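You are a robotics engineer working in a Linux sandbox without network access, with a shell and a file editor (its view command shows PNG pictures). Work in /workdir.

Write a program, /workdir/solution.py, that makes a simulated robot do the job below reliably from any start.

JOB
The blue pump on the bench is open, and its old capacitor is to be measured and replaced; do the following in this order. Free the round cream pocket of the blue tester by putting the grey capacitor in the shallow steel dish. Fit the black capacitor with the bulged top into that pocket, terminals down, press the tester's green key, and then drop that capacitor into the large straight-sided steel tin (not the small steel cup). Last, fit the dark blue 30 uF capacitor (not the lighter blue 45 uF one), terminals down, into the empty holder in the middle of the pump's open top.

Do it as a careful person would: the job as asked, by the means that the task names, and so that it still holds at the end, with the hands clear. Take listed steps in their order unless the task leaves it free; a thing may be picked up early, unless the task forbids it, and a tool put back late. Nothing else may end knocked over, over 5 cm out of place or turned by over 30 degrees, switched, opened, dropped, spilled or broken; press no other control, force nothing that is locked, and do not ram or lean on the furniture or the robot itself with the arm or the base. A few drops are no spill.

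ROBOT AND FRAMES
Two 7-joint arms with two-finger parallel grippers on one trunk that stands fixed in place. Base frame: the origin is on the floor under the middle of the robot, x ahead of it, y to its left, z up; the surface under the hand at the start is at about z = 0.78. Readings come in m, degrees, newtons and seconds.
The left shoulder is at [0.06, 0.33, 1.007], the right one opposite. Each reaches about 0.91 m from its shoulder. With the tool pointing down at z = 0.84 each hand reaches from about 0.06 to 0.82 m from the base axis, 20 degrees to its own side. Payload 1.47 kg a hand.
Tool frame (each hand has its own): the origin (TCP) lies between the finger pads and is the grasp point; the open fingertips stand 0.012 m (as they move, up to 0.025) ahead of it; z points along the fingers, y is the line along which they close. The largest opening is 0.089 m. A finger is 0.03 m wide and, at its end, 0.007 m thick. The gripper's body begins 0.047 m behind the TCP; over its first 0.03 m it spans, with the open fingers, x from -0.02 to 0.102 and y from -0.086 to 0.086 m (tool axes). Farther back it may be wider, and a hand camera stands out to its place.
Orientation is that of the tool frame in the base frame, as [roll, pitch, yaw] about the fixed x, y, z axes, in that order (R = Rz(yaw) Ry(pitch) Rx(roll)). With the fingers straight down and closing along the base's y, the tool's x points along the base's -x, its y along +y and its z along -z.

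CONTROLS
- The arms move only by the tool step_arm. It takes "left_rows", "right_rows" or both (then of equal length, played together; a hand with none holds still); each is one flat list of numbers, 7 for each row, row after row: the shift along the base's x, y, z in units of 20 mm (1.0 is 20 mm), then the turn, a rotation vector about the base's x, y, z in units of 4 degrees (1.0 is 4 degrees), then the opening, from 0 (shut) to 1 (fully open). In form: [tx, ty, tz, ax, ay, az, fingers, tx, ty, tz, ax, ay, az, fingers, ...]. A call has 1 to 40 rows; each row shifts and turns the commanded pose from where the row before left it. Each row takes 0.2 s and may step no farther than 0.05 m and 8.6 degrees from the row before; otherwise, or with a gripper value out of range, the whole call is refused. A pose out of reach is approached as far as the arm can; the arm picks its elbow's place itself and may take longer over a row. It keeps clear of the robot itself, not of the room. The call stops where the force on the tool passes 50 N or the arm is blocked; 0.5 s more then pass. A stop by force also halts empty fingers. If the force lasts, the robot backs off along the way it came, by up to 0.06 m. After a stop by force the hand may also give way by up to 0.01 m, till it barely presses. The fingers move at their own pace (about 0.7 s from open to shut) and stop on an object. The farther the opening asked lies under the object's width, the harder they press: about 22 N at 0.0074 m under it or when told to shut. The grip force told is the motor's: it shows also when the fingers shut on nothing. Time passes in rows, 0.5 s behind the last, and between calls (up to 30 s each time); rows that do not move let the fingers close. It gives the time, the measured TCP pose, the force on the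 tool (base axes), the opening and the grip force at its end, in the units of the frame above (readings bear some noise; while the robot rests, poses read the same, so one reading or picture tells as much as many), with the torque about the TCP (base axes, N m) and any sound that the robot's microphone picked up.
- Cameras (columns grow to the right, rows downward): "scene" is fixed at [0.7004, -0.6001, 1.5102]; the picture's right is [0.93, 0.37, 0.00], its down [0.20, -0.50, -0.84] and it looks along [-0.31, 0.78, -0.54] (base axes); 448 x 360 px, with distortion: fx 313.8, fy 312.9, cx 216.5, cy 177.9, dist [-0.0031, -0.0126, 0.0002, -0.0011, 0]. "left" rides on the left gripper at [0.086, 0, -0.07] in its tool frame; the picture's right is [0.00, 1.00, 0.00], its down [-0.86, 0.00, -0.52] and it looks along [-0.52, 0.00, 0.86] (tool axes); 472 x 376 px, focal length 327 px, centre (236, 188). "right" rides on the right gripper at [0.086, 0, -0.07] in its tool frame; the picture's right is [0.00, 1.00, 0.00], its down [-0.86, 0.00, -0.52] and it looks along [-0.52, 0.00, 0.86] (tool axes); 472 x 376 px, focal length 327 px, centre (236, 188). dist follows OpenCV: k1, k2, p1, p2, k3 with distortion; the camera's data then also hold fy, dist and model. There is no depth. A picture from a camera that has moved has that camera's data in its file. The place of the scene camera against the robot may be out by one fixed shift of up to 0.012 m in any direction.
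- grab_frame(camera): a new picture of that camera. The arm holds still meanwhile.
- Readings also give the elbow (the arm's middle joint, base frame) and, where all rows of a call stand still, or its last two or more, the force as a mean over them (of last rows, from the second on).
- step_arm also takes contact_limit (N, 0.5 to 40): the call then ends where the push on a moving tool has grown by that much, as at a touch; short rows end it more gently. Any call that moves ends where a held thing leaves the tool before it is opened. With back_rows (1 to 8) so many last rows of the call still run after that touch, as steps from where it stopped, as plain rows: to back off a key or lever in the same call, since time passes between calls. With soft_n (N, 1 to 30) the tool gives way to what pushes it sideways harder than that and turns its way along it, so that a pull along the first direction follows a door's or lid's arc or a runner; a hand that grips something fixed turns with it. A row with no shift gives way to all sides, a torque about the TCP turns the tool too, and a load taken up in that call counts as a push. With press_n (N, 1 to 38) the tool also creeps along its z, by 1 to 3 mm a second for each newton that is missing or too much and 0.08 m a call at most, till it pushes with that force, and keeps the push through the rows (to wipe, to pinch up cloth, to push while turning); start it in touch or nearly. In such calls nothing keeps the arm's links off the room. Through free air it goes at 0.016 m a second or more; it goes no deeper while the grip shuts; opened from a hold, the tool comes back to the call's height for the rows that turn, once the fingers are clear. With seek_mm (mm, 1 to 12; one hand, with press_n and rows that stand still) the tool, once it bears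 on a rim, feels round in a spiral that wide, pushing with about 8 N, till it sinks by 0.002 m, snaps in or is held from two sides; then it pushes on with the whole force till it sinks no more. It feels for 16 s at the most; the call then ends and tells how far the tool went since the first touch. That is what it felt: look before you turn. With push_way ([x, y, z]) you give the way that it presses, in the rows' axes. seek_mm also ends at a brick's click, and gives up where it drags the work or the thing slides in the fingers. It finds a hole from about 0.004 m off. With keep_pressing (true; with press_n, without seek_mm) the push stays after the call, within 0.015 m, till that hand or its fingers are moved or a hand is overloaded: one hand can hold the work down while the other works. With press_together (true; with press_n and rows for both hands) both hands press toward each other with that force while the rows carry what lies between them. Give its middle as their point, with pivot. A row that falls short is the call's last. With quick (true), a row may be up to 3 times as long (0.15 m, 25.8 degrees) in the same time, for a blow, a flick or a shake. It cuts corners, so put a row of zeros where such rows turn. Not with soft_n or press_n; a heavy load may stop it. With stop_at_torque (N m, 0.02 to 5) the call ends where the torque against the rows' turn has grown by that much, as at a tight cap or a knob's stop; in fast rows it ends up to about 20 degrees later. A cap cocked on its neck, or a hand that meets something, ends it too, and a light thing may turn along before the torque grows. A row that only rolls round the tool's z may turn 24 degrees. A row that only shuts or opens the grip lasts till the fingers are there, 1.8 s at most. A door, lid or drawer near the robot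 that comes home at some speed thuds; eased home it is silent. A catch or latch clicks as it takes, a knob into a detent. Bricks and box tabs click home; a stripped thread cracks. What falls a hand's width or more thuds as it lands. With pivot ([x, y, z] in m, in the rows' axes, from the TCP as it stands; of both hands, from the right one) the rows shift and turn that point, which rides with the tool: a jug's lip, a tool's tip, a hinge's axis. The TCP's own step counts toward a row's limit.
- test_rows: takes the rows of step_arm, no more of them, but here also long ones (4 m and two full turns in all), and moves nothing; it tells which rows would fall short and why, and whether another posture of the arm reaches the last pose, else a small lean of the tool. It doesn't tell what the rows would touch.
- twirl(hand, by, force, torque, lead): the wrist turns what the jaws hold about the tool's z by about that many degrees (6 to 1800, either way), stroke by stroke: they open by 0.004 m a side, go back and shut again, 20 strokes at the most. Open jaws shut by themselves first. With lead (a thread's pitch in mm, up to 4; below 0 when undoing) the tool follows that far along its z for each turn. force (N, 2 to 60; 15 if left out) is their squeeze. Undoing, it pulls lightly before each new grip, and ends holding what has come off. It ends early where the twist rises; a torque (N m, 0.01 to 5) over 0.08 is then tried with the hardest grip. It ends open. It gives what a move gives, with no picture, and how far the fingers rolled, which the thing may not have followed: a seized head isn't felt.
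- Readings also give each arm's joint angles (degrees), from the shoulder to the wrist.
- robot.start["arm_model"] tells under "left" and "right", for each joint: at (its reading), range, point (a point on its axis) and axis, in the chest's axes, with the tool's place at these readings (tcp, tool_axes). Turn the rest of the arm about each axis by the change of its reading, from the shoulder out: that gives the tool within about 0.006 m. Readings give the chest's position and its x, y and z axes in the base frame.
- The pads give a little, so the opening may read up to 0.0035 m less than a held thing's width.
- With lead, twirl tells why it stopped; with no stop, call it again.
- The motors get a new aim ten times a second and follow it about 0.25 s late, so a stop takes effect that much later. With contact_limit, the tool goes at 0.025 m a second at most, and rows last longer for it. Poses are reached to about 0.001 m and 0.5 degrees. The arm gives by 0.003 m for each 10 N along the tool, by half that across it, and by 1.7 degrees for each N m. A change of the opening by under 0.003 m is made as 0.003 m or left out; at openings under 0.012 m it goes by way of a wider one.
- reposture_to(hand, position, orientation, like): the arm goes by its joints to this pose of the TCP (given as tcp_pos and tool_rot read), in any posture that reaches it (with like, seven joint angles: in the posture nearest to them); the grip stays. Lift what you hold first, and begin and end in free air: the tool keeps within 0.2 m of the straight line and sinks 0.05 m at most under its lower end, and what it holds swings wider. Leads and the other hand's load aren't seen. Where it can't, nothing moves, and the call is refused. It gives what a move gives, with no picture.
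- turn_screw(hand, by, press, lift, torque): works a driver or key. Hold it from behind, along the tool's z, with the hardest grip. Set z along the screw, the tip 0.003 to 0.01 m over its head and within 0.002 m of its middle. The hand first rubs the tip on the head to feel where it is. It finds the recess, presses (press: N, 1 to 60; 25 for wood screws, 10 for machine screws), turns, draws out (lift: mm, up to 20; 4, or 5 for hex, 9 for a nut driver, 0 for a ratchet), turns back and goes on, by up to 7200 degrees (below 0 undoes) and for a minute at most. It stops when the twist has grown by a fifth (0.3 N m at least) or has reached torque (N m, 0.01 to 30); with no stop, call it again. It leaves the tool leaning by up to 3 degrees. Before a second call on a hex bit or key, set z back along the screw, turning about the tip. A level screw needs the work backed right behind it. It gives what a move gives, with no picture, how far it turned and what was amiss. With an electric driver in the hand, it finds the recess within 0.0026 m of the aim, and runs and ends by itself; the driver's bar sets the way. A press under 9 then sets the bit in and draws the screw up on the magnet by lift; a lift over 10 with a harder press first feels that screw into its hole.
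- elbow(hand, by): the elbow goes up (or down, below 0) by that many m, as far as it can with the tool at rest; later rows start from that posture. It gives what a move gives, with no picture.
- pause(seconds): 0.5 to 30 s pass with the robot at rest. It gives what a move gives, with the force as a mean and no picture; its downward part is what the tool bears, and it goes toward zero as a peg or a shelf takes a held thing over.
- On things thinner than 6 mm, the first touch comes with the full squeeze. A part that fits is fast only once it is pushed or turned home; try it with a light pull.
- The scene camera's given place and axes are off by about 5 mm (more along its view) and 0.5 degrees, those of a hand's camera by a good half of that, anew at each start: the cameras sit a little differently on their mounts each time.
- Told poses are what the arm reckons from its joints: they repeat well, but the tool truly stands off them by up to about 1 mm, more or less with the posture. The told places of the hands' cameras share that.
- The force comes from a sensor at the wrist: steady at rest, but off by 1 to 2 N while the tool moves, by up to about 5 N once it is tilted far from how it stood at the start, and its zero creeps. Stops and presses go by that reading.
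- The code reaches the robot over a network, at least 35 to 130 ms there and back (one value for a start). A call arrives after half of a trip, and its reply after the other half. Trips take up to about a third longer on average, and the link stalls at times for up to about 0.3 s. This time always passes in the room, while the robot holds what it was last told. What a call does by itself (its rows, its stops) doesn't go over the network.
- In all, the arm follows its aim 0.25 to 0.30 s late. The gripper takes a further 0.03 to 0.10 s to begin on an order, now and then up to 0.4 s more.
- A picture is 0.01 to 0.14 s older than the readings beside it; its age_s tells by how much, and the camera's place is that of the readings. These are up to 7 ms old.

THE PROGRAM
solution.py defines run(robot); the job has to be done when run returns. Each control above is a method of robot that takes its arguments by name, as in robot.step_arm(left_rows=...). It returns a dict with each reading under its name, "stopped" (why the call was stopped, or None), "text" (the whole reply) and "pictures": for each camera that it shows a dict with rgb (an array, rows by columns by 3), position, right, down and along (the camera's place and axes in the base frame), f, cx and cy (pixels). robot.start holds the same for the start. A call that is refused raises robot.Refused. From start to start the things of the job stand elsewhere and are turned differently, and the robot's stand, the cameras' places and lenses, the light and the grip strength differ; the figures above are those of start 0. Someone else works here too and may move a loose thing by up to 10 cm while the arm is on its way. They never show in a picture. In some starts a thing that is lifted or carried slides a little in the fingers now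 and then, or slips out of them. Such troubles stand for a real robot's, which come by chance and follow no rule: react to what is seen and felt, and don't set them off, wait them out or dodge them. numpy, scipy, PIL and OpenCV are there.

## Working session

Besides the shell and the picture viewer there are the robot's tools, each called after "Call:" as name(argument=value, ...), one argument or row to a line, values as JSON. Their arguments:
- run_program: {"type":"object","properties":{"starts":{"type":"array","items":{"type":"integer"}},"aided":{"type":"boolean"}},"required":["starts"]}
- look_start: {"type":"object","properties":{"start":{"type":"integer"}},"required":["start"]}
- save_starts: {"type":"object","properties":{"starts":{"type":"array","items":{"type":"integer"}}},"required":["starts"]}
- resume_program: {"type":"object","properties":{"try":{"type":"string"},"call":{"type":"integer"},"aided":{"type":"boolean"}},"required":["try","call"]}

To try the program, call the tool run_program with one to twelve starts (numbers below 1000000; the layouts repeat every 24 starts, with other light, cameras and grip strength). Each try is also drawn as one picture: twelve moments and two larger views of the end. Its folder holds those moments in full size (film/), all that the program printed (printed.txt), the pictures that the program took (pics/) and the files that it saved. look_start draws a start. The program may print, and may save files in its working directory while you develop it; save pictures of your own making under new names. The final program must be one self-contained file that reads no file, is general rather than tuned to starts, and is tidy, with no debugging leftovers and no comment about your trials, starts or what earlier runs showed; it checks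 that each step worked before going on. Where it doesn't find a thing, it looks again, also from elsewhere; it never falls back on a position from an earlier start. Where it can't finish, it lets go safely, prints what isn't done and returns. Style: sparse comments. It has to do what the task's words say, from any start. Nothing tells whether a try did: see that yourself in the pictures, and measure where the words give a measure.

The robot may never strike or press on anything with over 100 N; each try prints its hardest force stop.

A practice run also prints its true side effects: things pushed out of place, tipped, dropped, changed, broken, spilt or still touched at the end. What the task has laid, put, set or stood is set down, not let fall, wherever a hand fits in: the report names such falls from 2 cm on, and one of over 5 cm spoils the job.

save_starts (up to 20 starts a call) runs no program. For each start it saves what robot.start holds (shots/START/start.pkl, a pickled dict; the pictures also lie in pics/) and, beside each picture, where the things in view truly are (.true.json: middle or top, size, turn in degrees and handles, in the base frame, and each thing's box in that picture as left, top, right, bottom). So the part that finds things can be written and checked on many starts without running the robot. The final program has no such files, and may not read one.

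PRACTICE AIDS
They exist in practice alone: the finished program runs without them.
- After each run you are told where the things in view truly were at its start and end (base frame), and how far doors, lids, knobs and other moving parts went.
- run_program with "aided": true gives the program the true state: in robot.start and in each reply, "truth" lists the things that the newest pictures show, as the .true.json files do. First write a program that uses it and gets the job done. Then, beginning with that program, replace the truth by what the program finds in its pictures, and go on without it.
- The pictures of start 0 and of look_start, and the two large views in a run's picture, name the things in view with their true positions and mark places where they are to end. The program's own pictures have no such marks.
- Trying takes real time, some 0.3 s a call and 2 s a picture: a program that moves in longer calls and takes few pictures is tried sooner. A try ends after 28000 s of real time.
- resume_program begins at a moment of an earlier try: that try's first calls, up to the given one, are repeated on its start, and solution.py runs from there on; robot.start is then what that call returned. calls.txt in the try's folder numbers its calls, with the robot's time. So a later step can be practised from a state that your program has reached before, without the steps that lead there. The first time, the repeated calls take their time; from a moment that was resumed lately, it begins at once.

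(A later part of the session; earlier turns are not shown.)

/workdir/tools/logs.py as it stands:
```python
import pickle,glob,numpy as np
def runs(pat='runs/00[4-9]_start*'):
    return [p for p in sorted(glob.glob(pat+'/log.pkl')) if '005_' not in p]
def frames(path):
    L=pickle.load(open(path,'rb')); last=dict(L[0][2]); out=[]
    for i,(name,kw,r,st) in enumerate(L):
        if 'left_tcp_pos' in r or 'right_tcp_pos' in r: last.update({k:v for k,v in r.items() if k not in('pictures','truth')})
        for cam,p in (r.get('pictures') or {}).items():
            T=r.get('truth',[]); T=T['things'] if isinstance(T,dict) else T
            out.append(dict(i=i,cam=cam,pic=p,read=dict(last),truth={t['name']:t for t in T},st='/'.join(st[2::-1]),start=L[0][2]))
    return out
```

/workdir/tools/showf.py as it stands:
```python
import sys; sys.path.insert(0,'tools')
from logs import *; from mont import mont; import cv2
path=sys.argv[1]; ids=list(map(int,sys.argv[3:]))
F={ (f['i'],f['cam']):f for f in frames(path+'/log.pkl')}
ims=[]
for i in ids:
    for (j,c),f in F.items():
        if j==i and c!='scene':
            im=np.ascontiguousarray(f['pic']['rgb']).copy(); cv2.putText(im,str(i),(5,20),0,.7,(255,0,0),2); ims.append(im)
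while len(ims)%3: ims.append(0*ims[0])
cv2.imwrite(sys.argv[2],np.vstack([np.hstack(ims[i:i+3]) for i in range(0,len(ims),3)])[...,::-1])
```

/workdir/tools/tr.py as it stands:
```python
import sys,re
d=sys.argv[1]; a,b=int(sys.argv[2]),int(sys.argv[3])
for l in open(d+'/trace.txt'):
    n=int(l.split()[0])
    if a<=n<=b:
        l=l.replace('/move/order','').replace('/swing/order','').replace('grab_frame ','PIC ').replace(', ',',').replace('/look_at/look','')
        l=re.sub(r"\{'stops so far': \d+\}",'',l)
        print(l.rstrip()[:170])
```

Call:
run_program(
  starts=[0,2,4,8,9,10,11,12,13,14],
  aided=true,
)

```text
start 0: the program ran to its end; ended at 970 s after 360 calls; force stops 0; side effects: none; picture: runs/019_start0/film.png
truly, at the start (base frame, m): grey used capacitor middle [0.65, 0.065, 0.843], turned -90.0 degrees; nut dish middle [0.393, -0.124, 0.801], turned -157.0 degrees; bulged capacitor middle [0.477, 0.111, 0.825], turned -15.0 degrees; pocket of the capacitor tester top [0.65, 0.065, 0.801], turned -90.0 degrees; green test key middle [0.65, -0.03, 0.836], slid to -0.0 (shut 0.0, open 0.004); scrap tin middle [0.257, 0.345, 0.825], turned 114.0 degrees; new dark blue thirty microfarad capacitor middle [0.464, 0.181, 0.822], turned 154.0 degrees; blue pump cord middle [0.596, 0.241, 0.923]; blue submersible pump middle [0.548, 0.351, 0.947], turned -90.0 degrees
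truly, at the end (base frame, m): grey used capacitor middle [0.653, 0.066, 0.843], turned -85.0 degrees; nut dish middle [0.393, -0.124, 0.801], turned -157.0 degrees; bulged capacitor middle [0.477, 0.111, 0.825], turned -15.0 degrees; pocket of the capacitor tester top [0.65, 0.065, 0.801], turned -90.0 degrees; green test key middle [0.65, -0.03, 0.836], slid to -0.0 (shut 0.0, open 0.004); scrap tin middle [0.257, 0.345, 0.825], turned 114.0 degrees; new dark blue thirty microfarad capacitor middle [0.464, 0.181, 0.822], turned 154.0 degrees
truly, parts that move: green test key slides from 0 (shut) to 4 (open) mm: -0 at the start, -0 to -0 on the way, -0 at the end; orange breaker lever turns from -32 (shut) to 32 (open) degrees: -32 at the start, -32 to -32 on the way, -32 at the end
INJECTED grey [0.651 0.066 0.911]
the grey capacitor slipped out of the fingers
the grasp missed the grey capacitor
the grey capacitor slipped out of the fingers
the grasp missed the grey capacitor
the grasp missed the grey capacitor
the grasp missed the grey capacitor
the grasp missed the grey capacitor
the grasp missed the grey capacitor
the grasp missed the grey capacitor
the grasp missed the grey capacitor
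the grasp missed the grey capacitor
the grey capacitor slipped out of the fingers
the grasp missed the grey capacitor
the grey capacitor slipped out of the fingers
the grasp missed the grey capacitor
the grasp missed the grey capacitor
the grasp missed the grey capacitor
the grasp missed the grey capacitor
the grasp missed the grey capacitor
the grey capacitor slipped out of the fingers
Giving up: the grey capacitor does not get into the dish.
Not done: put the grey capacitor in the dish; fit the black capacitor into the tester; press the green key; drop the black capacitor into the tin; fit the dark blue capacitor into the pump.

start 2: the program ran to its end; ended at 324 s after 172 calls; force stops 0; side effects: none; picture: runs/019_start2/film.png
truly, at the start (base frame, m): grey used capacitor middle [0.8, 0.215, 0.843], turned -90.0 degrees; nut dish middle [0.501, 0.011, 0.801], turned -99.0 degrees; bulged capacitor middle [0.501, 0.179, 0.825], turned 90.0 degrees; pocket of the capacitor tester top [0.8, 0.215, 0.801], turned -90.0 degrees; green test key middle [0.8, 0.12, 0.836], slid to -0.0 (shut 0.0, open 0.004); scrap tin middle [0.437, 0.508, 0.825], turned -55.0 degrees; new dark blue thirty microfarad capacitor middle [0.571, 0.372, 0.822], turned 90.0 degrees; blue pump capacitor holder top [0.7, 0.54, 1.049], turned -90.0 degrees
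truly, at the end (base frame, m): grey used capacitor middle [0.501, 0.01, 0.836], turned -111.0 degrees; nut dish middle [0.501, 0.011, 0.801], turned -99.0 degrees; bulged capacitor middle [0.44, 0.508, 0.829], turned 142.0 degrees; pocket of the capacitor tester top [0.8, 0.215, 0.801], turned -90.0 degrees; green test key middle [0.8, 0.12, 0.836], slid to -0.0 (shut 0.0, open 0.004); scrap tin middle [0.437, 0.508, 0.825], turned -55.0 degrees; new dark blue thirty microfarad capacitor middle [0.702, 0.54, 1.091], turned -179.0 degrees
truly, parts that move: green test key slides from 0 (shut) to 4 (open) mm: -0 at the start, -0 to 3.8 on the way, -0 at the end; blue pump impeller turns from 0 (shut) to 360 (open) degrees: 0 at the start, 0 to 0 on the way, 0 at the end
INJECTED black2 [0.803 0.216 0.911]
the black capacitor slipped out of the fingers
the black capacitor slipped out of the fingers
INJECTED blue [0.572 0.373 0.868]
the blue capacitor slipped out of the fingers
The job is done.

start 4: the program ran to its end; ended at 243 s after 137 calls; force stops 0; side effects: none; picture: runs/019_start4/film.png
truly, at the start (base frame, m): grey used capacitor middle [0.85, -0.035, 0.843], turned -90.0 degrees; nut dish middle [0.524, -0.199, 0.801], turned 116.0 degrees; bulged capacitor middle [0.633, -0.024, 0.825], turned 35.0 degrees; pocket of the capacitor tester top [0.85, -0.035, 0.801], turned -90.0 degrees; green test key middle [0.85, -0.13, 0.836], slid to -0.0 (shut 0.0, open 0.004); scrap tin middle [0.464, 0.341, 0.825], turned 167.0 degrees; new dark blue thirty microfarad capacitor middle [0.524, 0.125, 0.822], turned 65.0 degrees
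truly, at the end (base frame, m): grey used capacitor middle [0.525, -0.198, 0.814], turned -74.0 degrees; nut dish middle [0.525, -0.199, 0.801], turned 116.0 degrees; bulged capacitor middle [0.464, 0.339, 0.829], turned 67.0 degrees; pocket of the capacitor tester top [0.85, -0.035, 0.801], turned -90.0 degrees; green test key middle [0.85, -0.13, 0.836], slid to -0.0 (shut 0.0, open 0.004); scrap tin middle [0.464, 0.341, 0.825], turned 167.0 degrees; new dark blue thirty microfarad capacitor middle [0.75, 0.29, 1.091], turned 92.0 degrees
truly, parts that move: green test key slides from 0 (shut) to 4 (open) mm: -0 at the start, -0 to 3.5 on the way, -0 at the end; blue pump impeller turns from 0 (shut) to 360 (open) degrees: 0 at the start, 0 to 0 on the way, 0 at the end; right bench drawer slides from 0 (shut) to 330 (open) mm: 0 at the start, 0 to 0 on the way, 0 at the end
INJECTED grey [ 0.47  -0.214  0.905]
the grey capacitor slipped out of the fingers
The job is done.

start 8: the program ran to its end; ended at 742 s after 336 calls; force stops 0; side effects: none; picture: runs/019_start8/film.png
truly, at the start (base frame, m): grey used capacitor middle [0.7, 0.215, 0.843], turned -90.0 degrees; nut dish middle [0.561, 0.084, 0.801], turned 4.0 degrees; bulged capacitor middle [0.5, 0.246, 0.825], turned 36.0 degrees; pocket of the capacitor tester top [0.7, 0.215, 0.801], turned -90.0 degrees; green test key middle [0.7, 0.12, 0.836], slid to -0.0 (shut 0.0, open 0.004); scrap tin middle [0.307, 0.562, 0.825], turned -108.0 degrees; new dark blue thirty microfarad capacitor middle [0.418, 0.359, 0.822], turned -171.0 degrees; blue pump capacitor holder top [0.6, 0.54, 1.049], turned -90.0 degrees
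truly, at the end (base frame, m): grey used capacitor middle [0.562, 0.084, 0.814], turned 129.0 degrees; nut dish middle [0.561, 0.084, 0.801], turned 4.0 degrees; bulged capacitor middle [0.331, 0.561, 0.832], turned 146.0 degrees; pocket of the capacitor tester top [0.7, 0.215, 0.801], turned -90.0 degrees; green test key middle [0.7, 0.12, 0.836], slid to -0.0 (shut 0.0, open 0.004); scrap tin middle [0.309, 0.562, 0.825], turned -108.0 degrees; new dark blue thirty microfarad capacitor middle [0.601, 0.541, 1.091], turned -150.0 degrees; blue pump capacitor holder top [0.6, 0.54, 1.049], turned -90.0 degrees
truly, parts that move: green test key slides from 0 (shut) to 4 (open) mm: -0 at the start, -0 to 4 on the way, -0 at the end; blue pump impeller turns from 0 (shut) to 360 (open) degrees: 0 at the start, 0 to 0 on the way, 0 at the end; right bench drawer slides from 0 (shut) to 330 (open) mm: 0 at the start, 0 to 0 on the way, 0 at the end
INJECTED grey [0.701 0.215 0.911]
the grey capacitor slipped out of the fingers
the grey capacitor slipped out of the fingers
no view from here: a move was cut short: stopped (left hand): the held thing left the tool; the commanded pose is now the measured one
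the grey capacitor is not where it was
the grey capacitor slipped out of the fingers
the grey capacitor slipped out of the fingers
the grey capacitor slipped out of the fingers
INJECTED black [0.5   0.246 0.911]
the black capacitor slipped out of the fingers
the black capacitor slipped out of the fingers
the blue capacitor slipped out of the fingers
no view from here: a move was cut short: stopped (left hand): the held thing left the tool; the commanded pose is now the measured one
The job is done.

start 9: the program ran to its end; ended at 329 s after 173 calls; force stops 0; side effects: none; picture: runs/019_start9/film.png
truly, at the start (base frame, m): grey used capacitor middle [0.65, -0.035, 0.843], turned -90.0 degrees; nut dish middle [0.514, -0.19, 0.801], turned 89.0 degrees; bulged capacitor middle [0.514, -0.045, 0.825], turned 153.0 degrees; pocket of the capacitor tester top [0.65, -0.035, 0.801], turned -90.0 degrees; green test key middle [0.65, -0.13, 0.836], slid to -0.0 (shut 0.0, open 0.004); scrap tin middle [0.347, 0.326, 0.825], turned -168.0 degrees; new dark blue thirty microfarad capacitor middle [0.486, 0.064, 0.822], turned 35.0 degrees
truly, at the end (base frame, m): grey used capacitor middle [0.514, -0.191, 0.836], turned -137.0 degrees; nut dish middle [0.514, -0.19, 0.801], turned 89.0 degrees; bulged capacitor middle [0.346, 0.308, 0.804], turned 178.0 degrees; pocket of the capacitor tester top [0.65, -0.035, 0.801], turned -90.0 degrees; green test key middle [0.65, -0.13, 0.836], slid to -0.0 (shut 0.0, open 0.004); scrap tin middle [0.347, 0.318, 0.825], turned -169.0 degrees; new dark blue thirty microfarad capacitor middle [0.549, 0.29, 1.091], turned 42.0 degrees
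truly, parts that move: green test key slides from 0 (shut) to 4 (open) mm: -0 at the start, -0 to 3.7 on the way, -0 at the end; orange breaker lever turns from -32 (shut) to 32 (open) degrees: -32 at the start, -32 to -32 on the way, -32 at the end; right bench drawer slides from 0 (shut) to 330 (open) mm: 0 at the start, 0 to 0 on the way, 0 at the end; blue pump impeller turns from 0 (shut) to 360 (open) degrees: 0 at the start, 0 to 0 on the way, 0 at the end
INJECTED grey [ 0.651 -0.035  0.882]
the grey capacitor slipped out of the fingers
the grey capacitor is not where it was
the grey capacitor is not where it was
the grey capacitor is not where it was
INJECTED black2 [0.348 0.374 0.871]
the black capacitor slipped out of the fingers
The job is done.

start 10: the program ran to its end; ended at 232 s after 140 calls; force stops 0; side effects: none; picture: runs/019_start10/film.png
truly, at the start (base frame, m): grey used capacitor middle [0.65, -0.035, 0.843], turned -90.0 degrees; nut dish middle [0.414, -0.185, 0.801], turned 101.0 degrees; bulged capacitor middle [0.431, 0.006, 0.825], turned -63.0 degrees; pocket of the capacitor tester top [0.65, -0.035, 0.801], turned -90.0 degrees; green test key middle [0.65, -0.13, 0.836], slid to -0.0 (shut 0.0, open 0.004); scrap tin middle [0.316, 0.2, 0.825], turned 19.0 degrees; new dark blue thirty microfarad capacitor middle [0.334, 0.041, 0.822], turned 2.0 degrees; blue pump capacitor holder top [0.55, 0.29, 1.049], turned -90.0 degrees; blue submersible pump middle [0.548, 0.251, 0.947], turned -90.0 degrees; blue pump cord middle [0.597, 0.14, 0.921]
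truly, at the end (base frame, m): grey used capacitor middle [0.413, -0.184, 0.836], turned -141.0 degrees; nut dish middle [0.414, -0.185, 0.801], turned 101.0 degrees; bulged capacitor middle [0.316, 0.198, 0.829], turned 19.0 degrees; pocket of the capacitor tester top [0.65, -0.035, 0.801], turned -90.0 degrees; green test key middle [0.65, -0.13, 0.836], slid to -0.0 (shut 0.0, open 0.004); scrap tin middle [0.316, 0.2, 0.825], turned 19.0 degrees; new dark blue thirty microfarad capacitor middle [0.549, 0.291, 1.091], turned 43.0 degrees; blue pump capacitor holder top [0.55, 0.29, 1.049], turned -90.0 degrees
truly, parts that move: green test key slides from 0 (shut) to 4 (open) mm: -0 at the start, -0 to 4 on the way, -0 at the end; orange breaker lever turns from -32 (shut) to 32 (open) degrees: -32 at the start, -32 to -32 on the way, -32 at the end; blue pump impeller turns from 0 (shut) to 360 (open) degrees: -0 at the start, -0 to -0 on the way, -0 at the end
INJECTED grey [ 0.414 -0.184  0.905]
the grey capacitor slipped out of the fingers
The job is done.

start 11: the program ran to its end; ended at 418 s after 169 calls; force stops 0; side effects: bench pump capacitor on the floor; picture: runs/019_start11/film.png
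truly, at the start (base frame, m): grey used capacitor middle [0.7, -0.285, 0.843], turned -90.0 degrees; nut dish middle [0.513, -0.43, 0.801], turned 0.0 degrees; bulged capacitor middle [0.454, -0.294, 0.825], turned 5.0 degrees; pocket of the capacitor tester top [0.7, -0.285, 0.801], turned -90.0 degrees; green test key middle [0.7, -0.38, 0.836], slid to -0.0 (shut 0.0, open 0.004); scrap tin middle [0.401, 0.099, 0.825], turned 40.0 degrees; new dark blue thirty microfarad capacitor middle [0.449, -0.122, 0.822], turned 75.0 degrees; blue pump capacitor holder top [0.6, 0.04, 1.049], turned -90.0 degrees; blue submersible pump middle [0.598, 0.001, 0.947], turned -90.0 degrees; blue pump cord middle [0.646, -0.109, 0.923]
truly, at the end (base frame, m): grey used capacitor middle [0.514, -0.431, 0.836], turned -103.0 degrees; nut dish middle [0.513, -0.43, 0.801], turned 0.0 degrees; bulged capacitor middle [0.123, -0.414, 0.02], turned -91.0 degrees; pocket of the capacitor tester top [0.7, -0.285, 0.801], turned -90.0 degrees; green test key middle [0.7, -0.38, 0.836], slid to -0.0 (shut 0.0, open 0.004); scrap tin middle [0.401, 0.099, 0.825], turned 40.0 degrees; new dark blue thirty microfarad capacitor middle [0.449, -0.122, 0.822], turned 75.0 degrees; blue pump capacitor holder top [0.6, 0.04, 1.049], turned -90.0 degrees
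truly, parts that move: green test key slides from 0 (shut) to 4 (open) mm: -0 at the start, -0 to 4 on the way, -0 at the end; blue pump impeller turns from 0 (shut) to 360 (open) degrees: 0 at the start, 0 to 0 on the way, 0 at the end; right bench drawer slides from 0 (shut) to 330 (open) mm: 0 at the start, 0 to 0 on the way, 0 at the end
INJECTED black2 [ 0.701 -0.286  0.912]
the black capacitor slipped out of the fingers
Giving up: the black capacitor cannot be found.
Not done: drop the black capacitor into the tin; fit the dark blue capacitor into the pump.

start 12: the program ran to its end; ended at 305 s after 124 calls; force stops 0; side effects: none; picture: runs/019_start12/film.png
truly, at the start (base frame, m): grey used capacitor middle [0.7, -0.085, 0.843], turned -90.0 degrees; nut dish middle [0.564, -0.266, 0.801], turned 76.0 degrees; bulged capacitor middle [0.495, -0.017, 0.825], turned -126.0 degrees; pocket of the capacitor tester top [0.7, -0.085, 0.801], turned -90.0 degrees; green test key middle [0.7, -0.18, 0.836], slid to -0.0 (shut 0.0, open 0.004); scrap tin middle [0.356, 0.154, 0.825], turned 144.0 degrees; new dark blue thirty microfarad capacitor middle [0.395, 0.004, 0.822], turned 1.0 degrees; blue pump capacitor holder top [0.6, 0.24, 1.049], turned -90.0 degrees; blue submersible pump middle [0.598, 0.201, 0.947], turned -90.0 degrees; blue pump cord middle [0.646, 0.091, 0.923]
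truly, at the end (base frame, m): grey used capacitor middle [0.564, -0.267, 0.836], turned -137.0 degrees; nut dish middle [0.564, -0.266, 0.801], turned 76.0 degrees; bulged capacitor middle [0.757, -0.078, 0.82], turned -13.0 degrees; pocket of the capacitor tester top [0.7, -0.085, 0.801], turned -90.0 degrees; green test key middle [0.7, -0.18, 0.836], slid to -0.0 (shut 0.0, open 0.004); scrap tin middle [0.356, 0.154, 0.825], turned 144.0 degrees; new dark blue thirty microfarad capacitor middle [0.395, 0.004, 0.822], turned 1.0 degrees; blue pump capacitor holder top [0.6, 0.24, 1.049], turned -90.0 degrees
truly, parts that move: green test key slides from 0 (shut) to 4 (open) mm: -0 at the start, -0 to 3.9 on the way, -0 at the end; blue pump impeller turns from 0 (shut) to 360 (open) degrees: 0 at the start, 0 to 0 on the way, 0 at the end; right bench drawer slides from 0 (shut) to 330 (open) mm: 0 at the start, 0 to 0 on the way, 0 at the end
INJECTED black2 [ 0.7   -0.084  0.911]
the black capacitor slipped out of the fingers
Giving up: the black capacitor cannot be grasped where it is.
Not done: drop the black capacitor into the tin; fit the dark blue capacitor into the pump.

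start 13: the program ran to its end; ended at 265 s after 154 calls; force stops 0; side effects: none; picture: runs/019_start13/film.png
truly, at the start (base frame, m): grey used capacitor middle [0.75, -0.435, 0.843], turned -90.0 degrees; nut dish middle [0.539, -0.625, 0.801], turned -83.0 degrees; bulged capacitor middle [0.448, -0.504, 0.825], turned 11.0 degrees; pocket of the capacitor tester top [0.75, -0.435, 0.801], turned -90.0 degrees; green test key middle [0.75, -0.53, 0.836], slid to -0.0 (shut 0.0, open 0.004); scrap tin middle [0.369, -0.214, 0.825], turned 64.0 degrees; new dark blue thirty microfarad capacitor middle [0.555, -0.333, 0.822], turned -96.0 degrees
truly, at the end (base frame, m): grey used capacitor middle [0.539, -0.626, 0.836], turned -111.0 degrees; nut dish middle [0.539, -0.625, 0.801], turned -83.0 degrees; bulged capacitor middle [0.368, -0.213, 0.829], turned 39.0 degrees; pocket of the capacitor tester top [0.75, -0.435, 0.801], turned -90.0 degrees; green test key middle [0.75, -0.53, 0.836], slid to -0.0 (shut 0.0, open 0.004); scrap tin middle [0.369, -0.214, 0.825], turned 64.0 degrees; new dark blue thirty microfarad capacitor middle [0.65, -0.11, 1.091], turned -90.0 degrees
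truly, parts that move: green test key slides from 0 (shut) to 4 (open) mm: -0 at the start, -0 to 3.8 on the way, -0 at the end; right bench drawer slides from 0 (shut) to 330 (open) mm: 0 at the start, 0 to 0 on the way, 0 at the end; blue pump impeller turns from 0 (shut) to 360 (open) degrees: 0 at the start, 0 to 0 on the way, 0 at the end
INJECTED grey [ 0.75  -0.435  0.881]
the grey capacitor slipped out of the fingers
INJECTED black2 [ 0.754 -0.437  0.911]
the black capacitor slipped out of the fingers
The job is done.

start 14: the program ran to its end; ended at 384 s after 185 calls; force stops 0; side effects: none; picture: runs/019_start14/film.png
truly, at the start (base frame, m): grey used capacitor middle [0.65, -0.035, 0.843], turned -90.0 degrees; nut dish middle [0.51, -0.229, 0.801], turned 176.0 degrees; bulged capacitor middle [0.516, -0.106, 0.825], turned 83.0 degrees; pocket of the capacitor tester top [0.65, -0.035, 0.801], turned -90.0 degrees; green test key middle [0.65, -0.13, 0.836], slid to -0.0 (shut 0.0, open 0.004); scrap tin middle [0.295, 0.17, 0.825], turned -9.0 degrees; new dark blue thirty microfarad capacitor middle [0.368, 0.03, 0.822], turned -116.0 degrees; blue pump capacitor holder top [0.55, 0.29, 1.049], turned -90.0 degrees; blue submersible pump middle [0.548, 0.251, 0.947], turned -90.0 degrees; blue pump cord middle [0.598, 0.139, 0.921]
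truly, at the end (base frame, m): grey used capacitor middle [0.51, -0.229, 0.836], turned -149.0 degrees; nut dish middle [0.51, -0.229, 0.801], turned 176.0 degrees; bulged capacitor middle [0.283, 0.184, 0.804], turned -166.0 degrees; pocket of the capacitor tester top [0.65, -0.035, 0.801], turned -90.0 degrees; green test key middle [0.65, -0.13, 0.836], slid to -0.0 (shut 0.0, open 0.004); scrap tin middle [0.295, 0.178, 0.825], turned -9.0 degrees; new dark blue thirty microfarad capacitor middle [0.549, 0.291, 1.091], turned 115.0 degrees
truly, parts that move: green test key slides from 0 (shut) to 4 (open) mm: -0 at the start, -0 to 3.5 on the way, -0 at the end; orange breaker lever turns from -32 (shut) to 32 (open) degrees: -32 at the start, -32 to -32 on the way, -32 at the end; right bench drawer slides from 0 (shut) to 330 (open) mm: 0 at the start, 0 to 0 on the way, 0 at the end; blue pump impeller turns from 0 (shut) to 360 (open) degrees: 0 at the start, 0 to 0 on the way, 0 at the end
INJECTED grey [ 0.511 -0.231  0.875]
the grey capacitor slipped out of the fingers
the black capacitor slipped out of the fingers
INJECTED blue [0.369 0.029 0.868]
the blue capacitor slipped out of the fingers
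the blue capacitor slipped out of the fingers
The job is done.
```

```bash
cd /workdir && python tools/tr.py runs/019_start0 17 75 | cut -c1-130; python tools/showf.py runs/019_start0 v/a1.png 27 29 31 33 35 37
```

```text
17 38.9 move/_inj/order r [0.6504,0.0656,0.9297] [-180.0,-10.1,29.9] F [-0.4,0.3,-0.5] o 0.0661 0.1
18 41.9 move/_inj/order r [0.6502,0.066,0.8698] [-180.0,-10.1,29.9] F [-0.2,0.3,-0.1] o 0.0661 0.0
19 PIC transfer/pick/look right #19
20 43.4 move/_inj/order r [0.6503,0.0659,0.87] [-180.0,-10.2,29.9] F [-0.3,0.3,-0.1] o 0.0396 21.4
21 PIC transfer/pick/look right #21
22 45.6 move/_inj/order r [0.6502,0.0658,0.9494] [-180.0,-10.1,29.9] F [-0.3,0.6,-1.9] o 0.0396 21.9
23 47.0 move/_inj/order r [0.6502,0.0659,0.979] [-180.0,-10.1,29.9] F [-0.1,0.4,-1.3] o 0.0396 21.7
24 49.0 travel/swing/_inj r [0.65,0.066,0.9798] [-180.0,-9.9,29.9] F [0.1,0.3,-0.3] o 0.0 16.5  {'heard': 'thud'}
25 49.8 travel/swing/_inj r [0.6501,0.066,0.9795] [-180.0,-9.9,29.9] F [0.1,0.2,-0.3] o 0.0 16.6
26 52.3 swing/_inj/order r [0.5302,-0.028,1.0309] [-179.8,-9.9,30.9] F [0.0,0.3,-0.3] o 0.0 16.4
27 54.8 swing/_inj/order r [0.5302,-0.028,1.031] [-179.8,-9.9,30.9] F [0.0,0.4,-0.4] o 0.0 16.3
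28 56.6 swing/_inj/order r [0.4992,-0.0478,1.1159] [-180.0,-31.1,32.6] F [0.0,1.1,-0.6] o 0.0 17.0
29 58.4 move/_inj/order r [0.4997,-0.0474,1.1157] [179.9,-31.1,32.7] F [0.1,0.6,-0.6] o 0.0884 0.0
30 PIC tour right #30
31 70.1 swing/_inj/order r [0.6019,-0.1455,1.0038] [179.9,-31.2,19.0] F [-0.3,0.7,-0.4] o 0.0884 0.0
32 PIC look_closer right #32
33 73.8 swing/_inj/order r [0.5279,-0.1493,1.0041] [179.9,-31.2,18.9] F [0.6,0.7,-0.5] o 0.0884 0.1
34 PIC look_closer right #34
35 98.1 swing/_inj/order r [0.6134,-0.1478,0.9824] [176.2,-18.1,53.5] F [-0.2,0.7,-0.1] o 0.0884 0.0
36 100.6 swing/_inj/order r [0.6743,-0.1384,0.9469] [-179.7,-24.0,91.5] F [-0.1,0.5,-0.1] o 0.0884 0.1
37 PIC transfer/pick/look right #37
38 101.7 move/_inj/order r [0.676,-0.1378,0.9239] [180.0,-18.3,90.1] F [0.1,0.5,-0.1] o 0.0664 0.1
39 104.7 move/_inj/order r [0.676,-0.1377,0.8646] [180.0,-18.4,90.1] F [0.0,0.3,0.1] o 0.0664 0.1
40 PIC transfer/pick/look right #40
41 106.4 move/_inj/order r [0.6762,-0.1377,0.8691] [-180.0,-18.0,90.0] F [-2.6,-0.6,6.2] o 0.0 18.0
42 108.4 move/_inj/order r [0.6762,-0.1379,0.8688] [180.0,-18.2,90.1] F [0.1,0.5,-0.1] o 0.0661 0.0
43 109.8 move/_inj/order r [0.6761,-0.138,0.944] [179.9,-18.2,90.0] F [0.1,0.6,-0.2] o 0.0661 0.1
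44 112.1 swing/_inj/order r [0.6659,-0.1441,1.03] [175.2,-18.4,53.9] F [0.0,0.6,-0.4] o 0.0661 0.0
45 113.7 swing/_inj/order r [0.6388,-0.1483,1.116] [-179.9,-31.0,17.2] F [0.1,1.0,-0.7] o 0.0661 0.1
46 115.2 move/_inj/order r [0.6387,-0.1478,1.1158] [180.0,-30.9,17.3] F [-0.2,0.5,-0.6] o 0.0887 0.1
47 PIC tour right #47
48 126.8 swing/_inj/order r [0.6412,-0.1475,1.0062] [-180.0,-31.0,17.3] F [-0.2,0.7,-0.2] o 0.0887 0.0
49 PIC look_closer right #49
50 129.6 swing/_inj/order r [0.5613,-0.1472,1.0024] [-179.9,-31.1,17.3] F [0.0,0.8,-0.7] o 0.0887 0.1
51 PIC look_closer right #51
52 150.8 swing/_inj/order r [0.6491,-0.1472,0.9782] [179.3,-15.7,50.1] F [0.0,0.5,0.1] o 0.0887 0.1
53 152.5 swing/_inj/order r [0.6898,-0.1401,0.9456] [-172.0,-24.4,88.2] F [-0.1,0.7,0.1] o 0.0887 0.1
54 PIC transfer/pick/look right #54
55 153.8 move/_inj/order r [0.6873,-0.1372,0.9236] [-172.0,-18.2,87.4] F [0.1,0.6,0.2] o 0.0661 0.1
56 156.8 move/_inj/order r [0.6788,-0.1373,0.8648] [-172.0,-18.3,87.4] F [0.1,0.8,0.4] o 0.0661 0.0
57 PIC transfer/pick/look right #57
58 158.3 move/_inj/order r [0.6847,-0.1378,0.8649] [-172.4,-18.3,87.5] F [16.0,2.9,-0.1] o 0.0428 20.3
59 PIC transfer/pick/look right #59
60 159.8 move/_inj/order r [0.6886,-0.1393,0.8806] [-172.5,-18.5,87.6] F [0.2,0.0,2.6] o 0.0 17.8 stopped in row 4 (right hand): t
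61 162.4 move/_inj/order r [0.6866,-0.1387,0.8706] [-172.2,-18.4,87.6] F [-0.2,0.6,-0.2] o 0.0 17.5
62 164.6 move/_inj/order r [0.6869,-0.1385,0.9305] [-172.2,-18.4,87.6] F [0.3,0.3,0.0] o 0.0 18.5
63 166.3 swing/_inj/order r [0.6832,-0.1433,1.0232] [178.4,-16.0,52.4] F [-0.4,0.4,0.1] o 0.0 17.9
64 167.9 swing/_inj/order r [0.6515,-0.15,1.1157] [179.6,-31.1,17.3] F [-0.2,1.1,-0.4] o 0.0 18.1
65 169.5 move/_inj/order r [0.6515,-0.1499,1.1158] [-179.9,-31.1,17.0] F [-0.2,0.6,-0.7] o 0.0887 0.1
66 PIC tour right #66
67 179.9 swing/_inj/order r [0.6412,-0.1481,1.0057] [-179.9,-31.0,17.5] F [-0.3,0.9,-0.4] o 0.0887 0.0
68 PIC look_closer right #68
69 183.4 swing/_inj/order r [0.5608,-0.148,1.0031] [-179.9,-31.1,17.5] F [0.0,1.0,-0.2] o 0.0887 0.0
70 PIC look_closer right #70
71 204.7 swing/_inj/order r [0.648,-0.1475,0.9768] [-179.9,-16.2,50.0] F [-0.3,0.8,-0.2] o 0.0887 0.0
72 206.4 swing/_inj/order r [0.6897,-0.1404,0.9456] [-171.6,-27.0,88.2] F [0.5,0.5,0.1] o 0.0887 0.0
73 PIC transfer/pick/look right #73
74 207.7 move/_inj/order r [0.6869,-0.1374,0.9195] [-172.1,-19.2,87.5] F [-0.3,0.9,0.3] o 0.0661 0.0
75 210.8 move/_inj/order r [0.6792,-0.1383,0.8598] [-172.0,-19.2,87.5] F [0.1,0.5,-0.1] o 0.0661 0.0
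```

```bash
cd /workdir && python tools/tr.py runs/019_start8 12 110 | cut -c1-150 | grep -v swing
```

```text
12 PIC transfer/pick/look left #12
13 30.5 move/_inj/order l [0.7001,0.2152,0.87] [-179.9,-31.0,-15.2] F [-0.1,-0.1,-0.3] o 0.04 27.7
14 PIC transfer/pick/look left #14
15 32.9 move/_inj/order l [0.7004,0.2154,0.9497] [-179.9,-31.0,-15.2] F [-0.1,-0.2,-1.4] o 0.04 27.9
16 34.2 move/_inj/order l [0.7004,0.2153,0.9795] [-179.9,-31.0,-15.2] F [-0.1,0.1,-1.1] o 0.04 27.6
22 45.1 move/_inj/order l [0.4856,0.1206,1.1156] [179.9,-31.1,-26.3] F [0.2,-0.5,-0.2] o 0.089 0.1
23 PIC tour left #23
25 PIC look_closer left #25
27 PIC look_closer left #27
29 PIC pick left #29
31 PIC transfer/pick/look left #31
32 71.9 move/_inj/order l [0.6972,0.2166,0.9299] [-180.0,-31.0,-15.1] F [-0.2,-0.4,-0.2] o 0.0669 0.0
33 75.0 move/_inj/order l [0.6974,0.2168,0.8691] [-180.0,-31.0,-15.1] F [-0.4,-0.6,-0.1] o 0.0669 0.1
34 PIC transfer/pick/look left #34
35 76.5 move/_inj/order l [0.6972,0.2165,0.8692] [-180.0,-31.0,-15.1] F [-0.5,-0.5,-0.2] o 0.04 27.2
36 PIC transfer/pick/look left #36
37 78.9 move/_inj/order l [0.6975,0.2166,0.9497] [-180.0,-31.0,-15.1] F [0.2,-0.4,-1.6] o 0.0397 27.0
38 80.6 move/_inj/order l [0.6972,0.2166,0.9794] [180.0,-31.1,-15.1] F [0.0,-0.3,-0.5] o 0.0122 2.5 stopped in row 3 (left hand): the held thing left 
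39 83.2 move/_inj/order r [0.2269,-0.5292,1.3001] [-179.8,-20.1,-49.9] F [0.3,0.0,0.0] o 0.089 0.1
42 89.3 move/_inj/order l [0.4626,0.2255,1.1151] [-179.9,-30.8,-14.7] F [-0.2,-0.5,0.1] o 0.089 0.1
43 PIC tour left #43
45 PIC look_closer left #45
47 PIC look_closer left #47
49 PIC pick left #49
51 PIC transfer/pick/look left #51
53 PIC tour left #53
55 PIC look_closer left #55
57 PIC look_closer left #57
59 PIC look_closer left #59
61 PIC tour left #61
63 PIC look_closer left #63
65 PIC look_closer left #65
67 PIC pick left #67
69 PIC transfer/pick/look left #69
70 172.1 move/_inj/order l [0.6988,0.2127,0.9301] [-180.0,-30.9,-14.8] F [-0.1,-0.2,-0.3] o 0.0659 0.1
71 175.2 move/_inj/order l [0.6994,0.2128,0.8705] [-180.0,-31.0,-14.8] F [0.1,0.1,0.1] o 0.0659 0.1
72 PIC transfer/pick/look left #72
73 176.8 move/_inj/order l [0.6994,0.213,0.8709] [-180.0,-31.0,-14.8] F [-0.4,0.2,0.0] o 0.0397 27.4
74 PIC transfer/pick/look left #74
75 179.1 move/_inj/order l [0.6994,0.2129,0.9507] [-179.9,-31.0,-14.8] F [0.0,0.0,-1.6] o 0.0397 28.0
76 180.5 move/_inj/order l [0.6995,0.2127,0.9806] [-180.0,-31.0,-14.8] F [0.3,0.1,-1.0] o 0.0397 27.5
78 PIC transfer/put/look left #78
79 183.5 move/_inj/order l [0.5629,0.0826,0.9744] [179.7,-30.9,-26.1] F [-0.3,0.1,-1.3] o 0.0397 28.0
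80 185.8 move/_inj/order l [0.5635,0.0825,0.931] [179.7,-31.0,-26.1] F [-0.1,0.0,-0.1] o 0.0 22.6 stopped in row 3 (left hand): the held thing left th
81 188.4 move/_inj/order r [0.2269,-0.5292,1.3001] [-179.8,-20.1,-49.9] F [0.1,-0.3,0.0] o 0.089 0.0
83 192.4 move/_inj/order l [0.531,0.0987,1.1158] [179.7,-30.9,-26.1] F [0.2,0.1,-0.2] o 0.089 0.1
84 PIC tour left #84
86 PIC look_closer left #86
88 PIC look_closer left #88
91 PIC transfer/pick/look left #91
92 234.0 move/_inj/order l [0.5336,0.047,0.908] [179.8,1.3,54.7] F [0.0,0.1,0.1] o 0.0659 0.0
93 237.0 move/_inj/order l [0.5333,0.0475,0.8472] [179.9,1.3,54.7] F [0.2,0.5,0.0] o 0.0659 0.1
94 PIC transfer/pick/look left #94
95 238.6 move/_inj/order l [0.5335,0.0474,0.8477] [179.8,1.3,54.7] F [0.4,0.4,-0.2] o 0.0397 28.3
96 PIC transfer/pick/look left #96
97 241.3 move/_inj/order l [0.5337,0.0472,0.9473] [-179.9,1.3,54.7] F [-0.1,0.2,-1.4] o 0.0397 28.0
101 250.1 move/_inj/order l [0.4611,0.1122,1.116] [-180.0,-31.0,-28.7] F [0.2,0.2,-0.2] o 0.089 0.1
102 PIC tour left #102
104 PIC look_closer left #104
106 PIC look_closer left #106
109 PIC transfer/pick/look left #109
110 290.9 move/_inj/order l [0.5603,0.067,0.8826] [-180.0,2.0,45.1] F [0.3,0.5,-0.3] o 0.0659 0.0
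```

```bash
cd /workdir && python tools/tr.py runs/019_start8 37 42 | cut -c1-200; grep -n "left the" runs/019_start8/trace.txt | cut -c1-220;  python tools/showf.py runs/019_start8 v/a1.png 43 45 47 49 51 57; python tools/showf.py runs/019_start0 v/a2.png 30 32 34;
```

```text
37 78.9 move/_inj/order l [0.6975,0.2166,0.9497] [-180.0,-31.0,-15.1] F [0.2,-0.4,-1.6] o 0.0397 27.0
38 80.6 move/_inj/order l [0.6972,0.2166,0.9794] [180.0,-31.1,-15.1] F [0.0,-0.3,-0.5] o 0.0122 2.5 stopped in row 3 (left hand): the held thing left the tool; the comman
39 83.2 move/_inj/order r [0.2269,-0.5292,1.3001] [-179.8,-20.1,-49.9] F [0.3,0.0,0.0] o 0.089 0.1
40 84.5 swing/_inj/order l [0.6973,0.2166,0.9789] [180.0,-31.0,-15.1] F [0.2,-0.2,-0.1] o 0.0 21.6 stopped (left hand): the held thing left the tool; the commanded pose i
41 87.7 swing/_inj/order l [0.4626,0.2255,1.1152] [-179.9,-30.8,-14.7] F [-0.2,-0.6,-0.1] o 0.0 21.4
42 89.3 move/_inj/order l [0.4626,0.2255,1.1151] [-179.9,-30.8,-14.7] F [-0.2,-0.5,0.1] o 0.089 0.1
38:38 80.6 move/_inj/order l [0.6972, 0.2166, 0.9794] [180.0, -31.1, -15.1] F [0.0, -0.3, -0.5] o 0.0122 2.5 stopped in row 3 (left hand): the held thing left the tool; the commanded pose is now the measured one 
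40:40 84.5 swing/_inj/order l [0.6973, 0.2166, 0.9789] [180.0, -31.0, -15.1] F [0.2, -0.2, -0.1] o 0.0 21.6 stopped (left hand): the held thing left the tool; the commanded pose is now the measured one 
80:80 185.8 move/_inj/order l [0.5635, 0.0825, 0.931] [179.7, -31.0, -26.1] F [-0.1, 0.0, -0.1] o 0.0 22.6 stopped in row 3 (left hand): the held thing left the tool; the commanded pose is now the measured one 
98:98 243.3 swing/_inj/order l [0.4928, 0.0944, 0.9549] [173.0, -6.0, 17.4] F [0.1, 0.0, 0.0] o 0.0 16.4 stopped (left hand): the held thing left the tool; the commanded pose is now the measured one {'heard': 'thud'}
115:115 297.4 move/_inj/order l [0.5602, 0.067, 0.8791] [179.9, 1.9, 45.1] F [0.4, 0.4, -0.4] o 0.0 22.6 stopped in row 6 (left hand): the held thing left the tool; the commanded pose is now the measured one 
179:179 459.8 move/_inj/order l [0.5656, 0.2339, 0.8678] [-180.0, -21.9, -9.8] F [0.7, -0.1, -0.7] o 0.0 20.8 stopped in row 6 (left hand): the held thing left the tool; the commanded pose is now the measured one 
300:300 670.2 move/_inj/order l [0.4174, 0.3594, 0.9458] [-179.8, -10.0, 0.0] F [-0.3, 0.0, -0.4] o 0.0 22.6 stopped in row 8 (left hand): the held thing left the tool; the commanded pose is now the measured one {'heard'
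302:302 674.2 swing/_inj/order l [0.4174, 0.3594, 0.9457] [-179.8, -10.0, 0.0] F [-0.3, 0.2, -0.4] o 0.0 22.7 stopped (left hand): the held thing left the tool; the commanded pose is now the measured one 
```

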